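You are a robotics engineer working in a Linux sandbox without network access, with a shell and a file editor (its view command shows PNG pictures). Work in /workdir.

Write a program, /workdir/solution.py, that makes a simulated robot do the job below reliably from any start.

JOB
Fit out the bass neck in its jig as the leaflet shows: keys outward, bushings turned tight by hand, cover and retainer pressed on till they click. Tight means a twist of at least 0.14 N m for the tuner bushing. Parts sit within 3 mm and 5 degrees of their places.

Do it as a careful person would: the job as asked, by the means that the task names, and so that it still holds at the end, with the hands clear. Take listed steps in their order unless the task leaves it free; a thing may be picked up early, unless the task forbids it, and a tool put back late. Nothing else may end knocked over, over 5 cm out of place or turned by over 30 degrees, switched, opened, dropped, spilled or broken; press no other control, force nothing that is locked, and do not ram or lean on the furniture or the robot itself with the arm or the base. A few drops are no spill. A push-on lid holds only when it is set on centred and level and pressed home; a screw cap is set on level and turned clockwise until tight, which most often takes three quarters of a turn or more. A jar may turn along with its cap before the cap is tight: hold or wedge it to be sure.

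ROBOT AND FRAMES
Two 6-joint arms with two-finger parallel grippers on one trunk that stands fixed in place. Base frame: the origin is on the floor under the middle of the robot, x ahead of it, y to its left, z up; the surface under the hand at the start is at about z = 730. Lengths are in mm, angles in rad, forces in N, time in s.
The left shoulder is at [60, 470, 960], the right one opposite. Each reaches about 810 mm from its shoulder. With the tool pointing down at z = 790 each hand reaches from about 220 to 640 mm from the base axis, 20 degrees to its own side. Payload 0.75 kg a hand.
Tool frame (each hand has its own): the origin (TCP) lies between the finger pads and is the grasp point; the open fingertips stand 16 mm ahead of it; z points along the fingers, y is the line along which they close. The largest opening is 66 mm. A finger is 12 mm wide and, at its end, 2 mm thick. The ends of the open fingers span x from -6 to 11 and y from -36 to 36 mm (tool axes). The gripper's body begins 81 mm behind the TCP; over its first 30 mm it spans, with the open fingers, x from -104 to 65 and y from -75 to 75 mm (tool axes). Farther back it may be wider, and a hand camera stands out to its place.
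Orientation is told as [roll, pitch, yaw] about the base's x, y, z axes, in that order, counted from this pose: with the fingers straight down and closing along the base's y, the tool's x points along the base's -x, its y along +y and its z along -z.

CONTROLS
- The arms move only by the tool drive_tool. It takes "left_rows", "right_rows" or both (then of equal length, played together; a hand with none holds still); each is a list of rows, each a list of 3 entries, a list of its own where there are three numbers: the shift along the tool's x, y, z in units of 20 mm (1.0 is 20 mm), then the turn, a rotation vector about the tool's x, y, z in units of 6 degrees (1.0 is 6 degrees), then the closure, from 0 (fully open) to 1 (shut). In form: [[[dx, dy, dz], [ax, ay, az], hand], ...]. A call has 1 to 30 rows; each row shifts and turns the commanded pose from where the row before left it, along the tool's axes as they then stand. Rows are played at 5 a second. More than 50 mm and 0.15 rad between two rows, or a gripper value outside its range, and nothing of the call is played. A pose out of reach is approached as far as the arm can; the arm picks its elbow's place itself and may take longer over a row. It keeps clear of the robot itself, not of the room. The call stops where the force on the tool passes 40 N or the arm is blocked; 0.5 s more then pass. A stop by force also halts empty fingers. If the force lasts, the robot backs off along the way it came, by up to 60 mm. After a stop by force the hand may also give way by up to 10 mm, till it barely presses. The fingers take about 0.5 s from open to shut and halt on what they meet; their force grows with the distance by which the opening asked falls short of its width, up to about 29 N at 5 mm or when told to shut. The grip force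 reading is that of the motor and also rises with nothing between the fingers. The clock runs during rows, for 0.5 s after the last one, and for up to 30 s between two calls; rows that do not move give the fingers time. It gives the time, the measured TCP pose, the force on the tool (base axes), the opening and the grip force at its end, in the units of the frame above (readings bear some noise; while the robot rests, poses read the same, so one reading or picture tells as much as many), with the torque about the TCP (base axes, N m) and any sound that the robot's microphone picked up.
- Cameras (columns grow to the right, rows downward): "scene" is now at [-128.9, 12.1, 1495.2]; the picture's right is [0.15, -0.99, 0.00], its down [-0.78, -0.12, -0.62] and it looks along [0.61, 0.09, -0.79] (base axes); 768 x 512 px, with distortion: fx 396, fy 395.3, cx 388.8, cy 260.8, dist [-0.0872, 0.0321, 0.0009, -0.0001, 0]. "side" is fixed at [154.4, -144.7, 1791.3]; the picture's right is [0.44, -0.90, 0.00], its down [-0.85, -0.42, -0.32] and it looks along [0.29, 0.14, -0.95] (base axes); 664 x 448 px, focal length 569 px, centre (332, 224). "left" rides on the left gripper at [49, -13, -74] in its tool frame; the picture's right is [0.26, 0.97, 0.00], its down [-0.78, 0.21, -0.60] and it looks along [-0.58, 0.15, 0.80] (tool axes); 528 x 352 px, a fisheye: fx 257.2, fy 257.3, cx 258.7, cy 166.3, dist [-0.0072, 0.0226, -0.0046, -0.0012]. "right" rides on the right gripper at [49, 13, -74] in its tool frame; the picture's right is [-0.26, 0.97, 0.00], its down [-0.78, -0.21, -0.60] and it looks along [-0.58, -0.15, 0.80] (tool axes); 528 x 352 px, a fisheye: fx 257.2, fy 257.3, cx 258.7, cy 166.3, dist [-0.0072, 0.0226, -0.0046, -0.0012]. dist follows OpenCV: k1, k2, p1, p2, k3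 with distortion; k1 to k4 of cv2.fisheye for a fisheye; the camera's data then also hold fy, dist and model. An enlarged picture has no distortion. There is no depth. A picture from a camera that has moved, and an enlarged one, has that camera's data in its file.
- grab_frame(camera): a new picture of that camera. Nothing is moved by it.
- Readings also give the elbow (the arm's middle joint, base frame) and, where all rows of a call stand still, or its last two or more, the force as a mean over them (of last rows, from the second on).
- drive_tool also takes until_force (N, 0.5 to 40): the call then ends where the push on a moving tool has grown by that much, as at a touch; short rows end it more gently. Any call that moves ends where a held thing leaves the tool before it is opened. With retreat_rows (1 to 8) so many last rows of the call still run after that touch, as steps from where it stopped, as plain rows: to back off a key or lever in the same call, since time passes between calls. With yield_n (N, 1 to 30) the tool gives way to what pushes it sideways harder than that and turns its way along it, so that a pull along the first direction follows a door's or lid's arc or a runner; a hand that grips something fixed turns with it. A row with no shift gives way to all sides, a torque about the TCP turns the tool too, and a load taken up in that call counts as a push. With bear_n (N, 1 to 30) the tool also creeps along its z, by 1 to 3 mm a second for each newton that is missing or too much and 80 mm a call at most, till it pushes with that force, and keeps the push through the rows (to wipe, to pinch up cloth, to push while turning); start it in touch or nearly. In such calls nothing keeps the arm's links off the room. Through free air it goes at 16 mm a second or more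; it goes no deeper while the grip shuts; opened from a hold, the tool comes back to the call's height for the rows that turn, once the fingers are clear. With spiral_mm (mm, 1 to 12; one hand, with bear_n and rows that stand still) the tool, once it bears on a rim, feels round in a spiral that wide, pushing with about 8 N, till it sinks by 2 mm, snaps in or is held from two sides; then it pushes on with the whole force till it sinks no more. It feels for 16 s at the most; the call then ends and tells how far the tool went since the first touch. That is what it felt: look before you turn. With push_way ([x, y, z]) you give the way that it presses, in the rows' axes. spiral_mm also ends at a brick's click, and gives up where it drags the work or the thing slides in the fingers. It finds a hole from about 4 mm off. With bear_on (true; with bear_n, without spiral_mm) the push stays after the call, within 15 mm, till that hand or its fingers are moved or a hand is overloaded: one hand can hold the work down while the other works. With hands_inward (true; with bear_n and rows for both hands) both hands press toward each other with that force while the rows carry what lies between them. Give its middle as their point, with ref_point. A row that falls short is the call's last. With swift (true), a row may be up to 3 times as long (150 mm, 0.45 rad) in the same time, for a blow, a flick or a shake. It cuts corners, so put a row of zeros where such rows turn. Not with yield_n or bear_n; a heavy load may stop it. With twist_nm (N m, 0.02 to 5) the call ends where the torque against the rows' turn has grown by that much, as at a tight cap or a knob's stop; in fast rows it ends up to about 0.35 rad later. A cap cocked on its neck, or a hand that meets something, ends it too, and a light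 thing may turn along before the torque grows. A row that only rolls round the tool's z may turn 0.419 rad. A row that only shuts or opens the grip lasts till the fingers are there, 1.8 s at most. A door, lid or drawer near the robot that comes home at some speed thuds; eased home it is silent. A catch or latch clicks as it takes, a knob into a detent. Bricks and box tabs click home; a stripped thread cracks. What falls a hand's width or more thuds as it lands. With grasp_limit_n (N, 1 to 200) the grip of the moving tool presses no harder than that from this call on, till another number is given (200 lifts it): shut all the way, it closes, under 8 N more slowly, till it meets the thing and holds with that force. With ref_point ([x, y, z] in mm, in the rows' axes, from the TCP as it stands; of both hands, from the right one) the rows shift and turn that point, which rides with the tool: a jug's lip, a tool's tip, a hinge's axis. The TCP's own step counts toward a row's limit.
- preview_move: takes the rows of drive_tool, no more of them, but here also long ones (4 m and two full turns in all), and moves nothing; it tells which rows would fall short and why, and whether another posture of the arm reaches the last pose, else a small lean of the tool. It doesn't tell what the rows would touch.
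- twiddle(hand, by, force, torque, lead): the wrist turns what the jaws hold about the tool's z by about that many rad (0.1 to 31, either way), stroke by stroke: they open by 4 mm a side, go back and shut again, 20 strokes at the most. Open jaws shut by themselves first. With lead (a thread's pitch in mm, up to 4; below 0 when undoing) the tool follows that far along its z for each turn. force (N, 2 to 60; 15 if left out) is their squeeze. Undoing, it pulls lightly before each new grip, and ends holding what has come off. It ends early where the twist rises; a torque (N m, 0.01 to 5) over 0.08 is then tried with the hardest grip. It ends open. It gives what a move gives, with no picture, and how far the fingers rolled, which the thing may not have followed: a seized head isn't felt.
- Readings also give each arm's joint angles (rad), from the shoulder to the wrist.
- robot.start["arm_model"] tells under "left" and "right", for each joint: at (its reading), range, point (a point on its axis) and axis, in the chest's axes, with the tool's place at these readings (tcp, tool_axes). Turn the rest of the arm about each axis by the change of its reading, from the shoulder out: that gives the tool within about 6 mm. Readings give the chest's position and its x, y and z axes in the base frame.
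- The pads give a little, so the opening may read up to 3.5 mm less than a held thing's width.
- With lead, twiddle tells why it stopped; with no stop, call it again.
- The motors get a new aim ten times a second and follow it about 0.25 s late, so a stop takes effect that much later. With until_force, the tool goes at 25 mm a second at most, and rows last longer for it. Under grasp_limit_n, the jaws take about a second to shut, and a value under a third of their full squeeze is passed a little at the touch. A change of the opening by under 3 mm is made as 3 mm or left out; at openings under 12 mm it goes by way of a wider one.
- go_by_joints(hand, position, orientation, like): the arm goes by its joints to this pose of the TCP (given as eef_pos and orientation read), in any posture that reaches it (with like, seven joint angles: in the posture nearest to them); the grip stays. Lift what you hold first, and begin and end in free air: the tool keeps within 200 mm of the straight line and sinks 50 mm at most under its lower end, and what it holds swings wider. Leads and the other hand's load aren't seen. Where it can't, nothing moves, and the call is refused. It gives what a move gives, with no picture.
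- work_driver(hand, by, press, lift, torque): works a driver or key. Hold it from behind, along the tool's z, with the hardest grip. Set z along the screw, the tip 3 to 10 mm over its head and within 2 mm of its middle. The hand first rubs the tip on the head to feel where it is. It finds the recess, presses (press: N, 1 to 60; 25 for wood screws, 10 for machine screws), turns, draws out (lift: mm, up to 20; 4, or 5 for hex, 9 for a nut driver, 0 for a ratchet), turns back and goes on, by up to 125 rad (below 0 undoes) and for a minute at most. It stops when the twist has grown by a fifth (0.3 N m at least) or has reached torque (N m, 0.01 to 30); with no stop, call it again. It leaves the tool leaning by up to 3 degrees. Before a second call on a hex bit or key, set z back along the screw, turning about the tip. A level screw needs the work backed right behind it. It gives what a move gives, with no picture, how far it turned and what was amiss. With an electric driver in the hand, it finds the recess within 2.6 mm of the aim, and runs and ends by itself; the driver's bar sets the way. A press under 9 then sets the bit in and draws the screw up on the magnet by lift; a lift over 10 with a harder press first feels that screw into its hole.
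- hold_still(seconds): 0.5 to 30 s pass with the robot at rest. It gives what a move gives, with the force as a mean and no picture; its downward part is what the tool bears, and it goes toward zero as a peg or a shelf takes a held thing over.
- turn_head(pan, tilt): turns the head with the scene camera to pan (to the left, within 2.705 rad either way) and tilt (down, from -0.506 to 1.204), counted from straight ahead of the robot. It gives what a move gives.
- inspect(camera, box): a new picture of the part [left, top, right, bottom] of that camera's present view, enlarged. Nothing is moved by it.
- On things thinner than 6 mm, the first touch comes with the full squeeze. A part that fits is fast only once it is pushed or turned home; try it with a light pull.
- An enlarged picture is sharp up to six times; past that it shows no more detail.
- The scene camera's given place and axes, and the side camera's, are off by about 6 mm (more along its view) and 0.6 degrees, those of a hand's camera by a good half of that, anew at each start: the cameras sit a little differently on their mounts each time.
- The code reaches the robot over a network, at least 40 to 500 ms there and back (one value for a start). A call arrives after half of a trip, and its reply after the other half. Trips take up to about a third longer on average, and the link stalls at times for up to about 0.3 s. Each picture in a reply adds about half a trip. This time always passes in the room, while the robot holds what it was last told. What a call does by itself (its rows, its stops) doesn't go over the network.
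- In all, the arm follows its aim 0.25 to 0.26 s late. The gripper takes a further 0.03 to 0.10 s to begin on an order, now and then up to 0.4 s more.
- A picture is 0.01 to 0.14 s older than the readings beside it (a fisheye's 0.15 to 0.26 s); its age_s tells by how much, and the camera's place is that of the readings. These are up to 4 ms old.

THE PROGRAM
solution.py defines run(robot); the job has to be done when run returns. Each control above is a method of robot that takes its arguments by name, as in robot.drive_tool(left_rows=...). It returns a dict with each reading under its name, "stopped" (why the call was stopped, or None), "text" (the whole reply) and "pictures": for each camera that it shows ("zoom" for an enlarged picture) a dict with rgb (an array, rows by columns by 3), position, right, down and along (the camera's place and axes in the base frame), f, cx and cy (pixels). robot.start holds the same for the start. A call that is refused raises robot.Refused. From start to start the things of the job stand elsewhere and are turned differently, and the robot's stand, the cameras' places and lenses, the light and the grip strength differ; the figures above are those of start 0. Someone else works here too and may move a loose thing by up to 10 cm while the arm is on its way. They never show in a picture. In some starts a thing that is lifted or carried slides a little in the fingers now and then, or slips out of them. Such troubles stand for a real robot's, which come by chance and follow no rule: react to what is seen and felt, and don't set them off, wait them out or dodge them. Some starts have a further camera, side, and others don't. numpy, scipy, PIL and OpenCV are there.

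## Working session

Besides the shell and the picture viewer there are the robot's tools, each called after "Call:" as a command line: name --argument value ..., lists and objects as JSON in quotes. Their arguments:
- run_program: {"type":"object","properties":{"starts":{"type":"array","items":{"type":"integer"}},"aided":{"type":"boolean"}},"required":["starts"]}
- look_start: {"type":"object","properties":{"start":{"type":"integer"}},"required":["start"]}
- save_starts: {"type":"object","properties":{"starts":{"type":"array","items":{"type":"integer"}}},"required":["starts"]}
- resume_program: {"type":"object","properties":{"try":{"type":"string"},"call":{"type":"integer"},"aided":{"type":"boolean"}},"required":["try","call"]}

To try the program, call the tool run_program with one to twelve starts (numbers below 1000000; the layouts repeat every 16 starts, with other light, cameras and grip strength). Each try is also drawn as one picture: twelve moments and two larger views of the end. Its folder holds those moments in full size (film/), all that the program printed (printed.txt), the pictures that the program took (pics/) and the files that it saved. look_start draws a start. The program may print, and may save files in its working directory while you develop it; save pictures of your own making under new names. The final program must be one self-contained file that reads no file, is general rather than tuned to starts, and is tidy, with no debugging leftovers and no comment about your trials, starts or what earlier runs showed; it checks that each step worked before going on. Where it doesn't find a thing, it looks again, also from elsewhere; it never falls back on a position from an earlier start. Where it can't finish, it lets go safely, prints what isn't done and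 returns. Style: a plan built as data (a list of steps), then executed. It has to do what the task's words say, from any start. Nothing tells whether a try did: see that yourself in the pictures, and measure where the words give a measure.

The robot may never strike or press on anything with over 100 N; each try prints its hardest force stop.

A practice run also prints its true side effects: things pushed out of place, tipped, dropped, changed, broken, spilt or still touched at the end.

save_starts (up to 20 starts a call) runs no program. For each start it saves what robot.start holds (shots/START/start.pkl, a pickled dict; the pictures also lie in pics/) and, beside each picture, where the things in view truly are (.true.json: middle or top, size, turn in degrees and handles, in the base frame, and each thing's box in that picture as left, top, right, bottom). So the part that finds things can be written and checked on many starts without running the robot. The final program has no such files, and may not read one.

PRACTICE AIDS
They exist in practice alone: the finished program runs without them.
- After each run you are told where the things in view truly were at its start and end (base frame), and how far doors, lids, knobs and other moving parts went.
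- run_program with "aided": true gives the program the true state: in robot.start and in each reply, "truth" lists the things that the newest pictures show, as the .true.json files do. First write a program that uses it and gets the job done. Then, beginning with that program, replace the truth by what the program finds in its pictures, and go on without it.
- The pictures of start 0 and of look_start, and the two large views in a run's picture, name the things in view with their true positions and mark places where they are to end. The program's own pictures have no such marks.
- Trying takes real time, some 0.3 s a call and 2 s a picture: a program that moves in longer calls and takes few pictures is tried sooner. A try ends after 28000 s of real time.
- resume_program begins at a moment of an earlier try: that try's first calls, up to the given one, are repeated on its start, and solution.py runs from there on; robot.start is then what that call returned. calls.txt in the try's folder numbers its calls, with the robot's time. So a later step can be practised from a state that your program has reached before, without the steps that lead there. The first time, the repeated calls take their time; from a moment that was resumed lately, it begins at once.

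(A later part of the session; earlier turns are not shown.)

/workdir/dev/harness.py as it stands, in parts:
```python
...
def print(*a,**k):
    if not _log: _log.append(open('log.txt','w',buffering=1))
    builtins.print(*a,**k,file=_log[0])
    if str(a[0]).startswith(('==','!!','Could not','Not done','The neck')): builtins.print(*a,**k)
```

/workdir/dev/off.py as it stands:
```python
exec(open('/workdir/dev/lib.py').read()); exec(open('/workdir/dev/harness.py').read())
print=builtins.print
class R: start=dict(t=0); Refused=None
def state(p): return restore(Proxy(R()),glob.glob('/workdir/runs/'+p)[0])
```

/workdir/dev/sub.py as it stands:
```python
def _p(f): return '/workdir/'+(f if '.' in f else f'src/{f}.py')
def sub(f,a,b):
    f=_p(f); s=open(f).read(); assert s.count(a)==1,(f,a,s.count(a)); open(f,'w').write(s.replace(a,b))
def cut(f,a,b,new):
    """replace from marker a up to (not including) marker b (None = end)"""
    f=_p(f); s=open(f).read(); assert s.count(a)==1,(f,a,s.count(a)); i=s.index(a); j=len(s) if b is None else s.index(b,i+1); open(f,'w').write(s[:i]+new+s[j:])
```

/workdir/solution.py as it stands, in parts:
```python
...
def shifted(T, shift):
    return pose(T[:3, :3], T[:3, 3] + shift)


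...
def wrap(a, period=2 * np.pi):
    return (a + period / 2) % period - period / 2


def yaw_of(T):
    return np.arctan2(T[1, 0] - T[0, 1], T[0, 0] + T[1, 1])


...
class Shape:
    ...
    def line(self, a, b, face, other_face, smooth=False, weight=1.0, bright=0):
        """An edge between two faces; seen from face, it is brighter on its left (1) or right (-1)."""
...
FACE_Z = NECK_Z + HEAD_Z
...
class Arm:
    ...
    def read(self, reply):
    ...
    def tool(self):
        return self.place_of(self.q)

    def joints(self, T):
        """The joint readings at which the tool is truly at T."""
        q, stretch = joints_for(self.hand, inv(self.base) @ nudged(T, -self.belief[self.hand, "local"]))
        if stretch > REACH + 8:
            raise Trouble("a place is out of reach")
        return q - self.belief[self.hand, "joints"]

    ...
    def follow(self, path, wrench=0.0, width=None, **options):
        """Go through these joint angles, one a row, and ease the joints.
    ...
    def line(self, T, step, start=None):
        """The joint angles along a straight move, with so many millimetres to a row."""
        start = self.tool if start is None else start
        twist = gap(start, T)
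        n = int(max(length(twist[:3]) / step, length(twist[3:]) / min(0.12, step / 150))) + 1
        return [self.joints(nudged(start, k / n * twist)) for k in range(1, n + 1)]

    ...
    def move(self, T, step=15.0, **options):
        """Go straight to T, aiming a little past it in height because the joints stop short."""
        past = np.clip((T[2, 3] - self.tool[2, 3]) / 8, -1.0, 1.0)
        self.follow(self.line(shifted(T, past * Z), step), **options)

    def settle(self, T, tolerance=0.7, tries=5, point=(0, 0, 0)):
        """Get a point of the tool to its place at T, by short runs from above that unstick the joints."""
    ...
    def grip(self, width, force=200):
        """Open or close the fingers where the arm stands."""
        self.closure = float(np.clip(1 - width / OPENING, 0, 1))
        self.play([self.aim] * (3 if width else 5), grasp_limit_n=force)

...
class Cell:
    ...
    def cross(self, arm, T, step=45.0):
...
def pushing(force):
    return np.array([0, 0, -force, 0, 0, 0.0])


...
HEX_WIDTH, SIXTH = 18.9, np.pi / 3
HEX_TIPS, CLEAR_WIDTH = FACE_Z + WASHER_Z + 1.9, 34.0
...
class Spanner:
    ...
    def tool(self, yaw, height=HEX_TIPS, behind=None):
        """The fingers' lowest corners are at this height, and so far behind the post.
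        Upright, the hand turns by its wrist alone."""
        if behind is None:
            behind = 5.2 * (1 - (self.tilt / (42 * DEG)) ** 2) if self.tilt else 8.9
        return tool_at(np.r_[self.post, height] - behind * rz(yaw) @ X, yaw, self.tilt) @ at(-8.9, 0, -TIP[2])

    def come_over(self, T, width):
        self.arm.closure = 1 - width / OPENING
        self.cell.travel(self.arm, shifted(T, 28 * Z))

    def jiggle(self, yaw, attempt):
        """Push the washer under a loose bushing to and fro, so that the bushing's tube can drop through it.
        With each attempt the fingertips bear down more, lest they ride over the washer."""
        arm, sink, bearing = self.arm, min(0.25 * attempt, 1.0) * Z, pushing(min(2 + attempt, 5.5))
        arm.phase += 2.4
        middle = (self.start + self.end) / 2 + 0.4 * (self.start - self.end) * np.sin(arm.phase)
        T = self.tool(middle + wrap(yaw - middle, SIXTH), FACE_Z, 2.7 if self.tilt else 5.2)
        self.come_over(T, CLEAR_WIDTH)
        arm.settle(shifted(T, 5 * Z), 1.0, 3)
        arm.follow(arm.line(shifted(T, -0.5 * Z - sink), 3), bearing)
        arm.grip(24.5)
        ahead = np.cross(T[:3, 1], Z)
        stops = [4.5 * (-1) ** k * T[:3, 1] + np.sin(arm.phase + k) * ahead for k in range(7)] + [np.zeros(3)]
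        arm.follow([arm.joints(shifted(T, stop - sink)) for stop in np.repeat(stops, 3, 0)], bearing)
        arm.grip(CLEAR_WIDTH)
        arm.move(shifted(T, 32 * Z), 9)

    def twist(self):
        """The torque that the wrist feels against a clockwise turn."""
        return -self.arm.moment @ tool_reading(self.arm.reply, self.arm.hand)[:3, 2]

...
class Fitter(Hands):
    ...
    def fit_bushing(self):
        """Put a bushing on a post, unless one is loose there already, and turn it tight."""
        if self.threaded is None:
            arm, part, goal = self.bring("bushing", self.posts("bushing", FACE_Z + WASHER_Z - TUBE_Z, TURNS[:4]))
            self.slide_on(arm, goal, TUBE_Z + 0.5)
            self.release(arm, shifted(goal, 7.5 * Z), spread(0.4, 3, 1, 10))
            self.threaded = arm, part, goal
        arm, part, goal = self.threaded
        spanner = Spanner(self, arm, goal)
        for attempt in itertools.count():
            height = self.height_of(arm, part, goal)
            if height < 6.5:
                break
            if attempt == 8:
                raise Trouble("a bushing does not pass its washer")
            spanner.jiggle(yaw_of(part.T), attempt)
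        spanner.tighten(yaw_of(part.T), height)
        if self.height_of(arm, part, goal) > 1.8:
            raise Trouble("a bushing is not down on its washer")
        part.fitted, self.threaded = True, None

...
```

```bash
cd /workdir; cat > dev/r32.py <<'E'
import pickle,glob,sys,numpy as np
R=[]
for d in sorted(glob.glob('/workdir/runs/'+sys.argv[1]+'*')):
    for r in pickle.load(open(d+'/rows.pkl','rb')): r['s']=d[-3:]; R.append(r)
for key in sorted({(r['bear'],r['amp'],r['tilt'],r['delta']) for r in R}):
    S=[r for r in R if (r['bear'],r['amp'],r['tilt'],r['delta'])==key]
    print('bear %.0f amp %.1f tilt %2.0f d %.1f'%key,'| z %.1f'%np.mean([r['z'][-1] for r in S]),'tool/moved:',' '.join('%.1f/%.1f'%(r['tool'][-1],r['moved']) for r in S))
print(np.mean([r['w'] for r in R]))
E
python3 dev/r32.py 066; tail -5 runs/066_start526/log.txt
```

```text
bear 0 amp 4.5 tilt  0 d 5.2 | z 0.4 tool/moved: 3.8/2.8 0.9/-0.6 2.9/2.4 1.8/1.5
bear 0 amp 4.5 tilt 15 d 1.6 | z 1.1 tool/moved: 4.9/0.1 2.3/1.2 2.1/1.2 3.2/1.9 3.5/2.1 3.2/1.7 2.5/3.6
bear 0 amp 4.5 tilt 25 d 0.5 | z 0.9 tool/moved: 3.5/2.8 4.0/2.4 2.6/1.7 2.6/1.2 3.3/2.5 5.3/3.7
bear 0 amp 4.5 tilt 25 d 2.7 | z 1.0 tool/moved: 3.7/2.7 5.0/4.3 4.2/3.5 3.5/2.5 4.0/-0.3 4.6/3.0 3.1/1.6
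bear 0 amp 4.5 tilt 35 d 0.0 | z 2.1 tool/moved: 1.7/1.1 3.3/2.1 4.1/2.2 4.2/0.1 5.2/3.6 5.6/0.3 5.4/3.6 3.2/2.3 2.6/1.5 4.6/3.1
bear 2 amp 4.5 tilt  0 d 5.2 | z 1.0 tool/moved: 3.6/2.7 2.3/1.1 3.7/2.8 2.9/-1.7
bear 2 amp 4.5 tilt 15 d 1.6 | z 0.5 tool/moved: 3.1/2.1 3.6/2.4 3.0/1.4 1.5/0.6 1.8/0.4 1.3/0.7 2.2/1.9
bear 2 amp 4.5 tilt 25 d 0.5 | z 0.6 tool/moved: 2.6/0.8 3.0/1.7 2.5/0.9 1.5/0.6 1.4/0.1 1.1/0.1
bear 2 amp 4.5 tilt 25 d 2.7 | z 0.5 tool/moved: 1.6/0.6 1.8/0.3 -1.1/-1.9 1.3/0.2 3.0/1.9 4.2/2.9
bear 2 amp 4.5 tilt 35 d 0.0 | z 0.6 tool/moved: 4.8/3.9 2.0/0.5 3.2/2.1 1.4/0.4 2.6/1.7 1.1/-0.0 0.5/-0.0 1.6/1.4 0.5/-0.0 2.1/1.1
bear 2 amp 7.0 tilt  0 d 5.2 | z 0.5 tool/moved: 5.0/3.5 5.9/4.4 3.9/2.2 1.4/0.3
bear 2 amp 7.0 tilt 15 d 1.6 | z 0.7 tool/moved: 6.2/5.0 4.7/3.5 2.3/1.7 5.0/3.9 2.0/1.5 5.0/4.3 5.3/3.4
bear 2 amp 7.0 tilt 25 d 0.5 | z 0.9 tool/moved: 5.6/4.5 3.9/2.7 4.5/3.2 2.4/1.7 2.8/1.5 6.0/4.4 6.1/0.5
bear 2 amp 7.0 tilt 25 d 2.7 | z 0.6 tool/moved: 5.4/3.9 5.9/4.1 4.9/3.5 7.7/6.0 3.9/3.6
bear 2 amp 7.0 tilt 35 d 0.0 | z 0.7 tool/moved: 4.6/3.5 3.1/2.0 3.8/2.6 5.2/4.6 5.7/4.4 5.2/3.0 3.8/3.0 5.5/4.1 0.9/-0.0 4.3/4.9
bear 4 amp 8.0 tilt  0 d 5.2 | z 0.3 tool/moved: 5.9/4.4 2.9/3.1 1.5/0.6 3.8/2.6
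bear 4 amp 8.0 tilt 15 d 1.6 | z 0.6 tool/moved: 2.6/1.4 3.8/3.2 2.5/2.0 5.5/4.8 2.5/1.2 -0.4/0.2 3.8/2.9
bear 4 amp 8.0 tilt 25 d 0.5 | z 0.5 tool/moved: 4.0/2.9 4.8/4.1 2.4/6.1 2.3/1.2 1.4/0.9 1.7/0.3
bear 4 amp 8.0 tilt 25 d 2.7 | z 0.5 tool/moved: 6.8/5.2 0.8/-0.1 4.2/5.0 0.9/0.5 9.4/7.3 3.5/2.1
bear 4 amp 8.0 tilt 35 d 0.0 | z 0.6 tool/moved: 5.9/4.9 4.3/3.0 2.7/1.7 4.1/2.5 4.4/2.6 3.9/2.7 6.2/5.1 1.1/0.0 5.0/4.3 5.7/5.0 1.2/0.4
bear 5 amp 4.5 tilt  0 d 5.2 | z 0.5 tool/moved: -0.1/-0.5 -0.2/0.9 2.3/1.3 2.0/1.4
bear 5 amp 4.5 tilt 15 d 1.6 | z 0.4 tool/moved: 1.0/-0.0 -0.1/-0.2 0.7/0.2 1.4/0.5 0.5/-0.1 -0.8/-0.6 -0.6/0.2
bear 5 amp 4.5 tilt 25 d 0.5 | z 0.5 tool/moved: 1.7/1.5 2.9/1.8 1.7/0.4 -0.3/-0.4 -0.4/-0.0 0.5/0.3 -0.2/-0.2
bear 5 amp 4.5 tilt 25 d 2.7 | z 0.4 tool/moved: 3.4/2.0 1.9/0.6 -0.0/-0.0 1.3/0.2 0.7/-0.2 3.3/1.8
bear 5 amp 4.5 tilt 35 d 0.0 | z 0.6 tool/moved: 2.3/1.2 2.2/1.0 1.3/-0.2 2.1/0.7 1.7/0.5 2.2/1.4 1.2/0.0 0.2/-0.0 1.3/0.2 0.2/0.1
24.301190476190477
  [281] push [-1.53  1.9   0.43] F [-2.  -1.3  2. ] w 24.1 Mz -0.01 
  [282] grip 34 -> 34.2 0.1
  [283] move [-0.27  0.54 -1.32] F [-0.1  0.9 -1.6]
  [284] look r kit:0.92/465 washer:0.80/586 d[-0.70 0.54 0.01 | 0.0 -0.0 -0.1]
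== done 284 20
```

```bash
cd /workdir; python3 - <<'E'
exec(open('/workdir/dev/sub.py').read())
cut('l_spanner','    def jiggle(','    def twist(','''    def jiggle(self, yaw, force):
        """Push the washer under a loose bushing to and fro, so that the bushing's tube can drop through it.
        The fingertips bear down with a force, lest they ride over the washer, and push ever harder against their friction."""
        arm, bearing = self.arm, pushing(force)
        arm.phase += 2.4
        middle = (self.start + self.end) / 2 + 0.4 * (self.start - self.end) * np.sin(arm.phase)
        T = self.tool(middle + wrap(yaw - middle, SIXTH), FACE_Z, 1.2 if self.tilt else 5.2)
        self.come_over(T, CLEAR_WIDTH)
        arm.settle(shifted(T, 5 * Z), 1.0, 3)
        arm.follow(arm.line(shifted(T, -0.5 * Z), 3), bearing)
        arm.grip(24.5)
        for k in range(7):
            way, aside = (-1) ** k * T[:3, 1], np.sin(arm.phase + k) * np.cross(T[:3, 1], Z)
            arm.follow([arm.joints(shifted(T, 4.5 * way + aside))], bearing + np.r_[(force - 1 + 0.4 * k) * way, 0, 0, 0])
        arm.follow([arm.joints(T)])
        arm.grip(CLEAR_WIDTH)
        arm.move(shifted(T, 32 * Z), 9)

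''')
sub('m_job','spanner.jiggle(yaw_of(part.T), attempt)','spanner.jiggle(yaw_of(part.T), 2 + attempt % 2)')
E
cat dev/final; dev/final; python3 -m pyflakes solution.py 2>&1 | head; awk 'length>128' solution.py | head; sed -n 1,40p solution.py; cat dev/p16.py | head -40
```

```text
#!/bin/bash
cd /workdir; python3 - <<'P'
import glob,ast
s='\n\n\n'.join(open(f).read().strip('\n') for f in sorted(glob.glob('src/[a-n]_*.py')))+'\n'
ast.parse(s); open('solution.py','w').write(s)
P
python3.13: No module named pyflakes
"""Fits out the bass neck in its jig: tuners, neck, washers, bushings, nut, cover and retainer.

Things are found by fitting models of their edges to the pictures. The same fits teach a Kalman filter
where the hands and their cameras truly are, which the readings tell only roughly. A planner chooses
hands, grips and regrasps. The steps are listed in PLAN at the end; each is checked by sight, twist or
sound, and is tried again if it has not worked. Lengths are in millimetres; poses are 4 x 4 matrices.
"""
import collections
import contextlib
import functools
import itertools
import re

import cv2
import numpy as np
from scipy.spatial.transform import Rotation

# ------------------------------------------------------------------ geometry

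DEG = np.pi / 180
X, Y, Z = np.eye(3)


def rot(vector):
    return cv2.Rodrigues(np.array(vector, float))[0]


def rotvec(R):
    return Rotation.from_matrix(R).as_rotvec()


def rx(a):
    c, s = np.cos(a), np.sin(a)
    return np.array([[1, 0, 0], [0, c, -s], [0, s, c]])


def ry(a):
    c, s = np.cos(a), np.sin(a)
    return np.array([[c, 0, s], [0, 1, 0], [-s, 0, c]])

# offline planning of all parts from the surveyed layouts
exec(open('/workdir/dev/off.py').read())
print_=print; print=lambda *a,**k: None if str(a[0]).startswith(('[',' ')) else print_(*a,**k)
for L in map(int,sys.argv[1:]):
    f,_=restore(Proxy(R()),f'/workdir/dev/state_L{L}.pkl'); out=[]; t0=time.time()
    def go(kind,goals,part=None):
        parts=f.parts(kind)
        if not parts: out.append('MISSING'+kind); return
        part=part or parts[0]; s=kind[0]
        for _ in range(6):
            j=Planner(f,part).plan(goals)
            if j is None: s+=f'!FAIL{part.T[:3,3].round()}{part.T[2,2]:.1f}'; break
            s+=j.arm.hand[0].upper()+str(round(max(angle_between((T@j.grip)[:3,2],-Z) for T in (part.T,j.goal))/DEG))+':%d'%(max(joints_for(j.arm.hand,inv(j.arm.base)@T@j.grip)[1] for T in (part.T,j.goal))/10); s+='~'*int(j.poor); part.put(j.goal,np.eye(6)*.01)
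            if j.final: break
        else: s+='!LOOP'
        if '!' in s: part.put(goals[0],np.eye(6)*.01)
        part.fitted=True; out.append(s); return j if '!' not in s else None
    for part in [t for t in f.things if t.kind in list(LOOSE)[1:] and covered(apply(t.T,t.shape.corners))]:
        spots=[T for T in f.roomy(SIDINGS,part) if not covered(ring(circle(30,*T[:2,3]),0))]; out.append(f'CLEAR{part.T[:2,3].round()}{len(spots)}')
        go(part.kind,[T@r for T in spots[:4] for r in KINDS[part.kind].rests([Z])[:12]],part); part.fitted=False; out.append(f'{part.T[:2,3].round()}')
    if os.environ.get('C'): print(L,*out); continue
    for k in range(5): go('tuner',f.vacant('tuner',POCKETS))
    for g in f.vacant('tuner',POCKETS): t=Thing('tuner',f.belief,g,np.eye(6)); t.fitted=True; f.things.append(t)
    go('neck',[NECK_HOME])
    for k in range(5): go('washer',f.posts('washer',FACE_Z,[0]))
    for k in range(5):
        j=go('bushing',f.posts('bushing',FACE_Z+WASHER_Z-TUBE_Z,TURNS[:4]))
        if j:
            try: sp=Spanner(f,j.arm,j.goal); out[-1]+=f'/{sp.tilt/DEG:.0f}x{(sp.start-sp.end)/DEG:.0f}:%d'%(joints_for(j.arm.hand,inv(j.arm.base)@sp.tool(sp.end))[1]/10)
            except Trouble: out[-1]+='/FAIL'
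    go('nut',[f.neck.T@at(0,NUT_Y,SLOT_Z,a) for a in (0,np.pi)]); go('cover',[f.neck.T@at(0,COVER_Y,HEAD_Z-TAB_Z)]); go('retainer',[f.neck.T@at(*RETAINER_XY,HEAD_Z-PIN_Z)])
    print(L,*out,f'{time.time()-t0:.0f}s',flush=True)
```

```bash
cd /workdir; (timeout 200 python3 dev/p16.py 4 0 & timeout 200 python3 dev/p16.py 12 6; wait); cmp <(python3 - <<'P'
import glob
print('\n\n\n'.join(open(f).read().strip('\n') for f in sorted(glob.glob('/workdir/src/[a-n]_*.py'))))
P
) solution.py && echo same; cp -r src backup/src_067; cp solution.py backup/solution_067.py
```

```text
12 CLEAR[ 233. -342.]9 bR25:55 [  98. -365.] tL35:55R25:52 tL45:56R25:53 tL50:57R30:54 tL35:54R30:55 tL40:55R30:54 nL40:58 wR50:57 wR40:55 wL16:53R25:54 wL21:51R25:54 wL15:53R30:53 bR10:52/0x180:54 bR15:53/20x120:53 bR15:54/25x120:54 bR20:54/25x60:52 bR25:54/30x60:54 nR30:57 cR0:43R25:55 rR20:53 29s
4 tL30:53R30:54 tL55:57R40:55 tL45:58R35:53 tL30:54R30:54 tL30:53R35:55 nL40:57 wL26:52R25:52 wL26:52R25:52 wL21:54R25:53 wL16:53R30:54 wL15:53R35:55 bR20:52/25x120:54 bR30:52/30x60:52 bR20:54/25x60:54 bR31:54/35x60:54 bR36:55/40x60:56 nR50:58 cR45:56 rR30:54 30s
6 CLEAR[ 237. -288.]10 nR25:53 [  98. -365.] tL30:55R25:52 tL40:57 tL20:52R20:51 tL15:52R20:51 tL20:52R25:53 nL10:52 wL41:57 wL40:57 wL10:52R15:50 wL6:50R20:52 wL5:50R20:52 bR10:49/0x180:52 bR10:52/15x120:53 bR10:53/15x120:53 bR16:54/20x120:54 bR20:54/25x60:54 nR35:56 cR30:55 rR20:52 24s
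0 tL25:53R25:51 tL50:58R25:52 tL25:53R25:53 tL30:53R20:53 tL35:55R25:52 nL20:55 wR40:56 wL11:52R25:52 wL16:53R20:50 wL11:52R25:52 wL10:52R25:53 bR10:50/0x180:53 bR20:50/20x120:53 bR15:52/20x120:52 bR26:53/25x120:55 bR20:55/30x60:52 nR35:56 cR40:52 rR20:52 27s
same
```

Call:
run_program --starts '[548,556,558,551]'

```text
start 548: the program ran to its end; ended at 3395 s after 983 calls; force stops 0; side effects: none; picture: runs/067_start548/film.png
truly, at the start (base frame, mm): bass neck middle [444.0, 95.0, 753.0], turned -90.0 degrees; bass tuner middle [690.0, 390.0, 766.0], turned -90.0 degrees; tuner washer middle [516.0, 325.0, 749.0], turned -90.0 degrees; bass tuner middle [690.0, 328.0, 766.0], turned -90.0 degrees; tuner washer middle [516.0, 269.0, 749.0], turned -90.0 degrees; bass tuner middle [690.0, 266.0, 766.0], turned -90.0 degrees; tuner washer middle [516.0, 213.0, 749.0], turned -90.0 degrees; bass tuner middle [708.0, 141.0, 766.0], turned 133.0 degrees; tuner washer middle [516.0, 157.0, 749.0], turned -90.0 degrees; bass tuner middle [775.0, 313.0, 766.0], turned -152.0 degrees; tuner washer middle [516.0, 101.0, 749.0], turned -90.0 degrees; bone nut middle [412.0, -385.0, 744.0], turned 50.0 degrees; tuner bushing middle [552.0, -262.0, 748.0], turned 85.0 degrees; tuner bushing middle [575.0, -360.0, 748.0], turned 145.0 degrees; tuner bushing middle [597.0, -297.0, 748.0], turned -90.0 degrees; tuner bushing middle [639.0, -313.0, 748.0], turned 105.0 degrees
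truly, at the end (base frame, mm): bass neck middle [444.0, 95.0, 753.0], turned -90.0 degrees; bass tuner middle [635.0, -112.0, 778.0], turned -90.0 degrees; tuner washer middle [516.0, 325.0, 749.0], turned -90.0 degrees; bass tuner middle [635.0, -164.0, 778.0], turned -89.0 degrees; tuner washer middle [516.0, 269.0, 749.0], turned -90.0 degrees; bass tuner middle [634.0, -216.0, 778.0], turned -90.0 degrees; tuner washer middle [516.0, 213.0, 749.0], turned -90.0 degrees; bass tuner middle [794.0, 124.0, 766.0], turned 151.0 degrees; tuner washer middle [516.0, 157.0, 749.0], turned -90.0 degrees; bass tuner middle [546.0, -188.0, 778.0], turned 90.0 degrees; tuner washer middle [516.0, 101.0, 749.0], turned -90.0 degrees; bone nut middle [412.0, -385.0, 744.0], turned 50.0 degrees; tuner bushing middle [552.0, -262.0, 748.0], turned 85.0 degrees; tuner bushing middle [575.0, -360.0, 748.0], turned 145.0 degrees; tuner bushing middle [597.0, -297.0, 748.0], turned -90.0 degrees; tuner bushing middle [639.0, -313.0, 748.0], turned 105.0 degrees
 its place.
Could not set tuner 3 in its pocket, key outward: the tuner could not be brought to its place.
Could not set tuner 3 in its pocket, key outward: the tuner could not be brought to its place.
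Could not set tuner 3 in its pocket, key outward: the tuner could not be brought to its place.
Could not set tuner 3 in its pocket, key outward: the tuner could not be brought to its place.
Could not set tuner 3 in its pocket, key outward: the tuner could not be brought to its place.
Could not set tuner 3 in its pocket, key outward: the tuner could not be brought to its place.
Could not set tuner 3 in its pocket, key outward: the tuner could not be brought to its place.
Could not set tuner 3 in its pocket, key outward: the fingers did not close on the tuner.
Could not set tuner 5 in its pocket, key outward: no way is seen to carry the tuner.
Could not set tuner 5 in its pocket, key outward: no way is seen to carry the tuner.
Could not set tuner 5 in its pocket, key outward: no way is seen to carry the tuner.
Could not set tuner 5 in its pocket, key outward: no way is seen to carry the tuner.
Could not set tuner 5 in its pocket, key outward: no way is seen to carry the tuner.
Could not set tuner 5 in its pocket, key outward: no way is seen to carry the tuner.
Could not set tuner 5 in its pocket, key outward: no way is seen to carry the tuner.
Could not set tuner 5 in its pocket, key outward: no way is seen to carry the tuner.
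Could not set tuner 5 in its pocket, key outward: no way is seen to carry the tuner.
Could not set tuner 5 in its pocket, key outward: no way is seen to carry the tuner.
Could not set tuner 5 in its pocket, key outward: no way is seen to carry the tuner.
Could not set tuner 5 in its pocket, key outward: no way is seen to carry the tuner.
Could not set tuner 5 in its pocket, key outward: no way is seen to carry the tuner.
Could not set tuner 5 in its pocket, key outward: no way is seen to carry the tuner.
Could not set tuner 5 in its pocket, key outward: no way is seen to carry the tuner.
Not done: set tuner 5 in its pocket, key outward; lay the neck over the posts; put washer 1 on its post; put washer 2 on its post; put washer 3 on its post; put washer 4 on its post; put washer 5 on its post; see that each post has its washer; turn bushing 1 tight; turn bushing 2 tight; turn bushing 3 tight; turn bushing 4 tight; turn bushing 5 tight; set the nut in its slot; press the cover on; press the retainer on; see that the small parts still sit.

start 556: the program ran to its end; ended at 2839 s after 1279 calls; force stops 0; side effects: none; picture: runs/067_start556/film.png
truly, at the start (base frame, mm): bass neck middle [444.0, 45.0, 753.0], turned -90.0 degrees; bass tuner middle [739.0, 383.0, 766.0], turned -2.0 degrees; tuner washer middle [516.0, 275.0, 749.0], turned -90.0 degrees; bass tuner middle [778.0, 257.0, 766.0], turned -18.0 degrees; tuner washer middle [516.0, 219.0, 749.0], turned -90.0 degrees; bass tuner middle [688.0, 261.0, 766.0], turned 157.0 degrees; tuner washer middle [516.0, 163.0, 749.0], turned -90.0 degrees; bass tuner middle [690.0, 154.0, 766.0], turned -90.0 degrees; tuner washer middle [516.0, 107.0, 749.0], turned -90.0 degrees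; bass tuner middle [690.0, 92.0, 766.0], turned -90.0 degrees; tuner washer middle [516.0, 51.0, 749.0], turned -90.0 degrees; bone nut middle [421.0, -376.0, 744.0], turned 90.0 degrees; tuner bushing middle [475.0, -333.0, 748.0], turned 141.0 degrees; tuner bushing middle [581.0, -410.0, 748.0], turned -86.0 degrees; tuner bushing middle [597.0, -347.0, 748.0], turned -90.0 degrees; tuner bushing middle [641.0, -403.0, 748.0], turned -90.0 degrees
truly, at the end (base frame, mm): bass neck middle [589.0, 45.0, 780.0], turned -90.0 degrees; bass tuner middle [545.0, -237.0, 778.0], turned 87.0 degrees; tuner washer middle [613.0, -156.0, 783.0], turned -31.0 degrees; bass tuner middle [634.0, -215.0, 778.0], turned -91.0 degrees; tuner washer middle [613.0, -208.0, 783.0], turned -149.0 degrees; bass tuner middle [545.0, -185.0, 778.0], turned 87.0 degrees; tuner washer middle [613.0, -259.0, 783.0], turned -156.0 degrees; bass tuner middle [634.0, -163.0, 778.0], turned -92.0 degrees; tuner washer middle [566.0, -193.0, 783.0], turned -148.0 degrees; bass tuner middle [634.0, -267.0, 778.0], turned -92.0 degrees; tuner washer middle [567.0, -245.0, 783.0], turned -164.0 degrees; bone nut middle [589.0, -78.0, 793.0], turned -90.0 degrees; tuner bushing middle [613.0, -259.0, 782.0], turned 20.0 degrees; tuner bushing middle [613.0, -155.0, 782.0], turned -52.0 degrees; tuner bushing middle [566.0, -245.0, 782.0], turned -146.0 degrees; tuner bushing middle [613.0, -207.0, 782.0], turned -143.0 degrees
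Could not set tuner 3 in its pocket, key outward: stopped in row 8 (right hand): the held thing left the tool; the commanded pose is now the measured one.
Could not set tuner 3 in its pocket, key outward: stopped in row 6 (left hand): the held thing left the tool; the commanded pose is now the measured one.
Could not put washer 3 on its post: stopped in row 6 (right hand): the held thing left the tool; the commanded pose is now the measured one.
The neck is fitted out.

start 558: the program ran to its end; ended at 2555 s after 1022 calls; force stops 0; side effects: none; picture: runs/067_start558/film.png
truly, at the start (base frame, mm): bass neck middle [344.0, 195.0, 753.0], turned -90.0 degrees; bass tuner middle [590.0, 490.0, 766.0], turned -90.0 degrees; tuner washer middle [416.0, 425.0, 749.0], turned -90.0 degrees; bass tuner middle [590.0, 428.0, 766.0], turned -90.0 degrees; tuner washer middle [416.0, 369.0, 749.0], turned -90.0 degrees; bass tuner middle [679.0, 437.0, 766.0], turned -130.0 degrees; tuner washer middle [416.0, 313.0, 749.0], turned -90.0 degrees; bass tuner middle [675.0, 343.0, 766.0], turned -57.0 degrees; tuner washer middle [416.0, 257.0, 749.0], turned -90.0 degrees; bass tuner middle [590.0, 242.0, 766.0], turned -90.0 degrees; tuner washer middle [416.0, 201.0, 749.0], turned -90.0 degrees; bone nut middle [271.0, -191.0, 734.0], turned 169.0 degrees; tuner bushing middle [388.0, -209.0, 748.0], turned -43.0 degrees; tuner bushing middle [446.0, -291.0, 748.0], turned -173.0 degrees; tuner bushing middle [497.0, -197.0, 748.0], turned -90.0 degrees; tuner bushing middle [543.0, -304.0, 738.0], turned -105.0 degrees
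truly, at the end (base frame, mm): bass neck middle [489.0, 195.0, 780.0], turned -90.0 degrees; bass tuner middle [445.0, -87.0, 778.0], turned 87.0 degrees; tuner washer middle [513.0, -109.0, 783.0], turned 120.0 degrees; bass tuner middle [445.0, -35.0, 778.0], turned 87.0 degrees; tuner washer middle [466.0, -95.0, 783.0], turned -171.0 degrees; bass tuner middle [534.0, -116.0, 778.0], turned -91.0 degrees; tuner washer middle [513.0, -57.0, 783.0], turned 162.0 degrees; bass tuner middle [534.0, -64.0, 778.0], turned -91.0 degrees; tuner washer middle [513.0, -5.0, 783.0], turned 162.0 degrees; bass tuner middle [534.0, -12.0, 778.0], turned -91.0 degrees; tuner washer middle [466.0, -43.0, 783.0], turned 162.0 degrees; bone nut middle [489.0, 72.0, 793.0], turned -90.0 degrees; tuner bushing middle [466.0, -43.0, 782.0], turned 16.0 degrees; tuner bushing middle [513.0, -57.0, 782.0], turned -101.0 degrees; tuner bushing middle [513.0, -109.0, 782.0], turned -145.0 degrees; tuner bushing middle [513.0, -5.0, 782.0], turned -164.0 degrees
Could not set the nut in its slot: the nut is not in the fingers as it should be.
The neck is fitted out.

start 551: the program ran to its end; ended at 2384 s after 1074 calls; force stops 0; side effects: none; picture: runs/067_start551/film.png
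truly, at the start (base frame, mm): bass neck middle [394.0, 45.0, 753.0], turned -90.0 degrees; bass tuner middle [634.0, 376.0, 766.0], turned 178.0 degrees; tuner washer middle [466.0, 275.0, 749.0], turned -90.0 degrees; bass tuner middle [640.0, 278.0, 766.0], turned -90.0 degrees; tuner washer middle [466.0, 219.0, 749.0], turned -90.0 degrees; bass tuner middle [640.0, 216.0, 766.0], turned -90.0 degrees; tuner washer middle [466.0, 163.0, 749.0], turned -90.0 degrees; bass tuner middle [740.0, 192.0, 766.0], turned -58.0 degrees; tuner washer middle [466.0, 107.0, 749.0], turned -90.0 degrees; bass tuner middle [640.0, 92.0, 766.0], turned -90.0 degrees; tuner washer middle [466.0, 51.0, 749.0], turned -90.0 degrees; bone nut middle [595.0, -348.0, 744.0], turned -36.0 degrees; tuner bushing middle [438.0, -354.0, 748.0], turned -123.0 degrees; tuner bushing middle [472.0, -453.0, 738.0], turned 162.0 degrees; tuner bushing middle [552.0, -366.0, 748.0], turned -104.0 degrees; tuner bushing middle [579.0, -496.0, 738.0], turned -15.0 degrees
truly, at the end (base frame, mm): bass neck middle [540.0, 45.0, 780.0], turned -90.0 degrees; bass tuner middle [495.0, -186.0, 778.0], turned 87.0 degrees; tuner washer middle [563.0, -155.0, 783.0], turned -93.0 degrees; bass tuner middle [495.0, -238.0, 778.0], turned 87.0 degrees; tuner washer middle [563.0, -207.0, 783.0], turned -151.0 degrees; bass tuner middle [584.0, -215.0, 778.0], turned -92.0 degrees; tuner washer middle [562.0, -259.0, 783.0], turned -26.0 degrees; bass tuner middle [584.0, -163.0, 778.0], turned -92.0 degrees; tuner washer middle [516.0, -193.0, 783.0], turned -153.0 degrees; bass tuner middle [584.0, -266.0, 778.0], turned -90.0 degrees; tuner washer middle [516.0, -245.0, 783.0], turned -59.0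 degrees; bone nut middle [539.0, -78.0, 793.0], turned -90.0 degrees; tuner bushing middle [562.0, -260.0, 782.0], turned -126.0 degrees; tuner bushing middle [563.0, -207.0, 782.0], turned -149.0 degrees; tuner bushing middle [516.0, -246.0, 782.0], turned -144.0 degrees; tuner bushing middle [563.0, -155.0, 782.0], turned 148.0 degrees
The neck is fitted out.
```

```bash
cd /workdir; sort runs/067_start548/printed.txt | uniq -c | cut -c1-150; head -3 runs/067_start548/printed.txt; dev/pv 067_start548 list 60 420 | awk '{print $1,$2,$4,$5,$6}' | tr '\n' ';' | cut -c1-7000
```

```text
      1 Could not set tuner 1 in its pocket, key outward: a tuner is not where it was seen.
      3 Could not set tuner 1 in its pocket, key outward: the fingers did not close on the tuner.
      1 Could not set tuner 1 in its pocket, key outward: the fingers do not get round the tuner.
      4 Could not set tuner 1 in its pocket, key outward: the tuner could not be brought to its place.
      1 Could not set tuner 1 in its pocket, key outward: the tuner does not sit right.
      1 Could not set tuner 2 in its pocket, key outward: stopped in row 6 (left hand): the held thing left the tool; the commanded pose is now the me
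      1 Could not set tuner 2 in its pocket, key outward: the fingers did not close on the tuner.
      2 Could not set tuner 2 in its pocket, key outward: the fingers do not get round the tuner.
      2 Could not set tuner 3 in its pocket, key outward: the fingers did not close on the tuner.
      1 Could not set tuner 3 in its pocket, key outward: the fingers do not get round the tuner.
      8 Could not set tuner 3 in its pocket, key outward: the tuner could not be brought to its place.
     15 Could not set tuner 5 in its pocket, key outward: no way is seen to carry the tuner.
      1 Not done: set tuner 5 in its pocket, key outward; lay the neck over the posts; put washer 1 on its post; put washer 2 on its post; put washer 
Could not set tuner 1 in its pocket, key outward: a tuner is not where it was seen.
Could not set tuner 1 in its pocket, key outward: the fingers did not close on the tuner.
Could not set tuner 1 in its pocket, key outward: the tuner could not be brought to its place.
60 129.8 [547.7, -266.1, 882.2];62 135.5 [459.9, -72.8, 843.8];66 147.7 [561.4, 188.0, 863.7];68 152.5 [534.6, 107.8, 837.6];70 175.4 [630.1, 152.4, 826.9];74 185.1 [563.7, 189.9, 862.5];76 189.1 [534.5, 107.3, 836.8];78 200.7 [565.4, 239.5, 885.9];80 212.4 [553.2, 195.1, 896.6];84 222.8 [-130.8, 0.1, 1491.7];85 226.3 [-130.8, 0.1, 1491.7];86 227.1 [-130.8, 0.1, 1491.7];87 227.8 [-130.8, 0.1, 1491.7];88 228.7 [-130.8, 0.1, 1491.7];89 229.5 [-130.8, 0.1, 1491.7];90 230.3 [-130.8, 0.1, 1491.7];91 231.1 [-130.8, 0.1, 1491.7];92 231.9 [-130.8, 0.1, 1491.7];93 232.8 [-130.8, 0.1, 1491.7];94 233.6 [-130.8, 0.1, 1491.7];95 234.4 [-130.8, 0.1, 1491.7];96 235.2 [-130.8, 0.1, 1491.7];97 235.9 [-130.8, 0.1, 1491.7];98 236.7 [-130.8, 0.1, 1491.7];99 237.7 [-130.8, 0.1, 1491.7];100 238.5 [-130.8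, 0.1, 1491.7];101 239.3 [-130.8, 0.1, 1491.7];102 240.2 [-130.8, 0.1, 1491.7];103 241.1 [-130.8, 0.1, 1491.7];104 241.8 [-130.8, 0.1, 1491.7];105 242.6 [-130.8, 0.1, 1491.7];106 243.4 [-130.8, 0.1, 1491.7];107 244.2 [-130.8, 0.1, 1491.7];108 245.0 [-130.8, 0.1, 1491.7];110 271.4 [599.0, 191.3, 836.5];112 284.9 [557.6, 284.9, 890.4];114 293.3 [587.2, 292.7, 858.4];118 302.2 [587.1, 291.9, 832.8];122 310.8 [588.0, 293.3, 845.0];124 317.9 [405.5, 22.4, 835.6];128 326.2 [404.2, 22.7, 846.6];132 341.7 [424.6, -30.1, 848.2];134 346.4 [421.4, -26.7, 850.4];138 355.8 [421.8, -27.8, 846.2];144 370.3 [411.3, -76.0, 881.4];146 379.1 [488.2, 1.5, 896.0];148 388.1 [403.3, 1.7, 852.6];150 397.4 [489.3, -3.1, 898.2];152 406.5 [403.0, 1.0, 851.9];154 415.9 [490.1, -1.7, 896.9];156 425.2 [402.1, -1.0, 851.2];158 434.5 [490.1, -0.5, 894.3];160 443.7 [402.2, -0.0, 848.1];162 453.0 [489.6, -2.6, 899.2];164 462.3 [402.5, -0.0, 850.7];166 471.8 [490.0, -1.2, 896.8];168 481.1 [403.9, -0.9, 849.1];172 495.0 [491.7, -0.1, 896.3];174 504.5 [402.5, -1.3, 848.6];176 514.0 [490.7, -0.6, 895.4];179 521.1 [485.0, -6.9, 889.4];182 528.3 [484.9, -6.4, 875.7];184 537.8 [402.7, -3.7, 844.7];186 547.4 [492.0, -1.0, 894.2];188 557.2 [408.6, -2.6, 850.4];190 566.6 [489.9, -0.6, 895.0];192 575.9 [408.7, -2.8, 855.5];194 585.3 [490.3, 0.5, 898.2];196 594.7 [410.6, -3.5, 853.4];198 604.1 [490.0, -0.7, 894.1];200 613.7 [411.0, -2.1, 858.0];204 627.3 [489.3, -1.0, 897.2];206 636.1 [437.3, -59.4, 847.7];208 645.1 [484.7, 1.4, 896.2];210 653.9 [424.3, -38.5, 853.0];212 662.7 [487.2, 2.6, 893.9];214 672.0 [413.8, -20.7, 857.8];216 681.1 [488.8, -0.6, 898.2];218 690.4 [413.5, -22.1, 853.5];220 700.2 [489.2, 0.3, 895.0];222 709.7 [413.2, -22.5, 855.4];224 719.2 [488.9, 0.7, 895.3];226 728.8 [403.4, -3.5, 847.1];230 742.9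 [490.1, -0.7, 894.3];232 752.7 [415.4, -22.6, 854.6];234 761.8 [489.1, 0.4, 891.3];236 771.4 [404.9, -10.8, 846.6];238 780.9 [490.3, -1.7, 893.0];240 791.0 [403.1, 8.5, 847.2];242 800.7 [490.3, -5.0, 893.6];244 810.7 [404.2, 7.2, 846.6];246 820.3 [492.0, -4.1, 896.7];248 830.3 [409.4, -12.3, 852.6];250 840.3 [491.3, -3.5, 896.0];252 850.7 [398.1, 3.5, 840.9];256 864.7 [487.8, -3.7, 890.3];258 875.0 [398.9, 4.9, 840.0];260 884.4 [487.8, -2.4, 891.8];262 894.7 [402.4, 6.0, 843.3];264 904.5 [489.8, -4.8, 892.8];266 914.6 [409.1, -14.8, 850.9];268 924.0 [487.4, -3.7, 887.8];270 933.9 [409.0, -14.6, 850.3];272 943.6 [486.8, -1.6, 893.2];274 953.7 [409.9, -16.7, 851.5];276 959.3 [407.1, 11.6, 848.6];280 968.3 [405.9, 7.0, 824.6];283 974.3 [405.2, 8.3, 829.4];290 990.2 [403.0, 4.8, 836.7];292 995.3 [539.6, -197.1, 845.2];296 1004.6 [538.9, -202.7, 837.7];306 1034.7 [540.9, -201.7, 854.1];308 1042.0 [579.2, -324.9, 860.7];310 1049.5 [513.4, -147.0, 859.7];314 1060.4 [552.1, -230.9, 870.3];318 1069.8 [549.2, -223.8, 848.9];324 1083.6 [524.0, -241.9, 903.5];326 1089.5 [567.9, -344.7, 867.4];328 1116.0 [623.1, -214.5, 906.4];332 1125.8 [621.2, -220.7, 882.5];335 1133.2 [622.4, -219.4, 884.9];341 1146.5 [619.2, -221.6, 889.8];350 1170.7 [519.0, -248.7, 900.7];352 1176.0 [568.8, -344.1, 872.5];354 1199.2 [520.4, -182.1, 905.9];356 1224.5 [643.0, -217.9, 900.1];360 1234.3 [637.2, -222.0, 878.0];363 1240.4 [638.9, -222.5, 881.7];369 1253.9 [638.0, -222.1, 886.0];375 1267.1 [636.7, -223.0, 885.0];382 1286.4 [546.3, -171.6, 862.7];386 1295.7 [548.0, -171.5, 844.8];390 1304.7 [549.2, -173.2, 847.9];392 1309.0 [542.3, -170.8, 834.8];396 1317.5 [542.4, -170.7, 828.5];402 1330.3 [541.6, -170.8, 848.9];406 1352.6 [570.8, 333.7, 896.0];408 1364.1 [586.8, 355.9, 857.2];412 1373.1 [587.6, 356.1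, 829.3];420 1392.9 [573.8, 333.0, 911.5];
```

View /workdir/runs/067_start548/film.png

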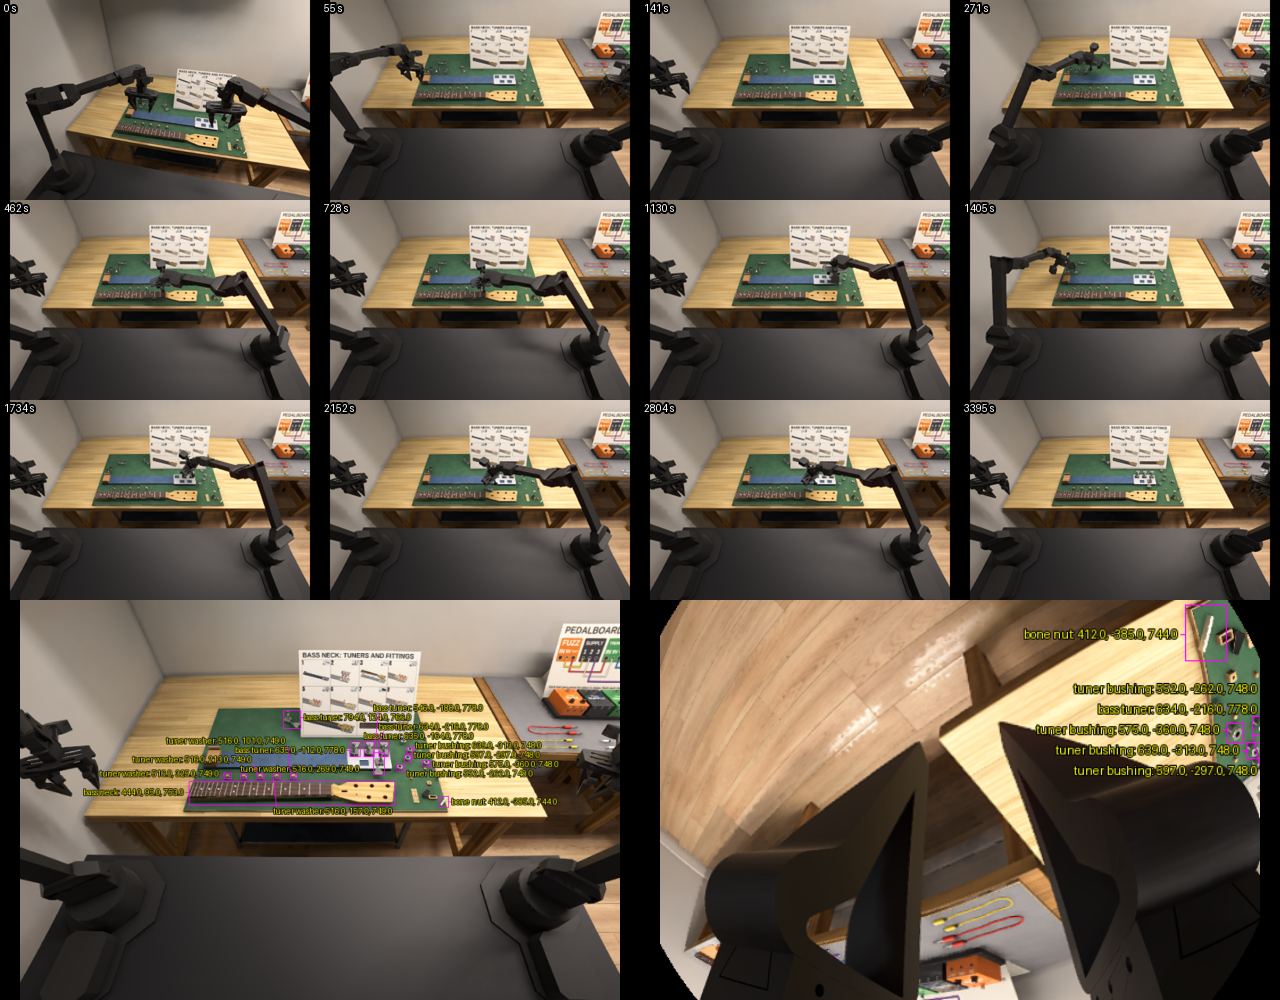

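```bash
cd /workdir; dev/pv 067_start548 list 30 62 | awk '{print $1,$2,$4,$5,$6}' | tr '\n' ';'; dev/pv 067_start548 46,48,50,52,54,56,58,60,62,66,68,70,74,76,78,80,110,128,132,134,138,144,146,148,150,152,276,280,283,290,292,296 8 230
```

```text
30 50.4 [257.7, 572.8, 1023.8];32 54.9 [407.4, 377.3, 966.7];34 62.4 [402.2, 305.1, 911.0];36 67.7 [482.3, 450.9, 911.7];38 71.7 [410.1, 514.6, 836.9];40 78.4 [443.8, 245.8, 862.8];42 82.5 [524.5, 288.5, 914.8];44 90.3 [544.1, 508.9, 871.4];46 93.0 [257.5, -613.4, 1024.9];50 105.0 [464.0, -231.9, 949.4];52 112.1 [502.4, -288.6, 884.0];54 117.0 [473.4, -115.9, 878.5];56 120.6 [438.4, -152.3, 821.8];58 126.4 [540.5, -308.7, 833.2];60 129.8 [547.7, -266.1, 882.2];62 135.5 [459.9, -72.8, 843.8];Traceback (most recent call last):
  File "/workdir/dev/pv", line 17, in <module>
    im=cv2.imread(P[n][1]); im=cv2.resize(im,(size,size*im.shape[0]//im.shape[1]),interpolation=cv2.INTER_AREA); cv2.putText(im,f'{n} {P[n][0]:.0f}s',(3,14),0,.5,(0,255,255)); ims.append(im)
                  ~^^^
KeyError: 48
```

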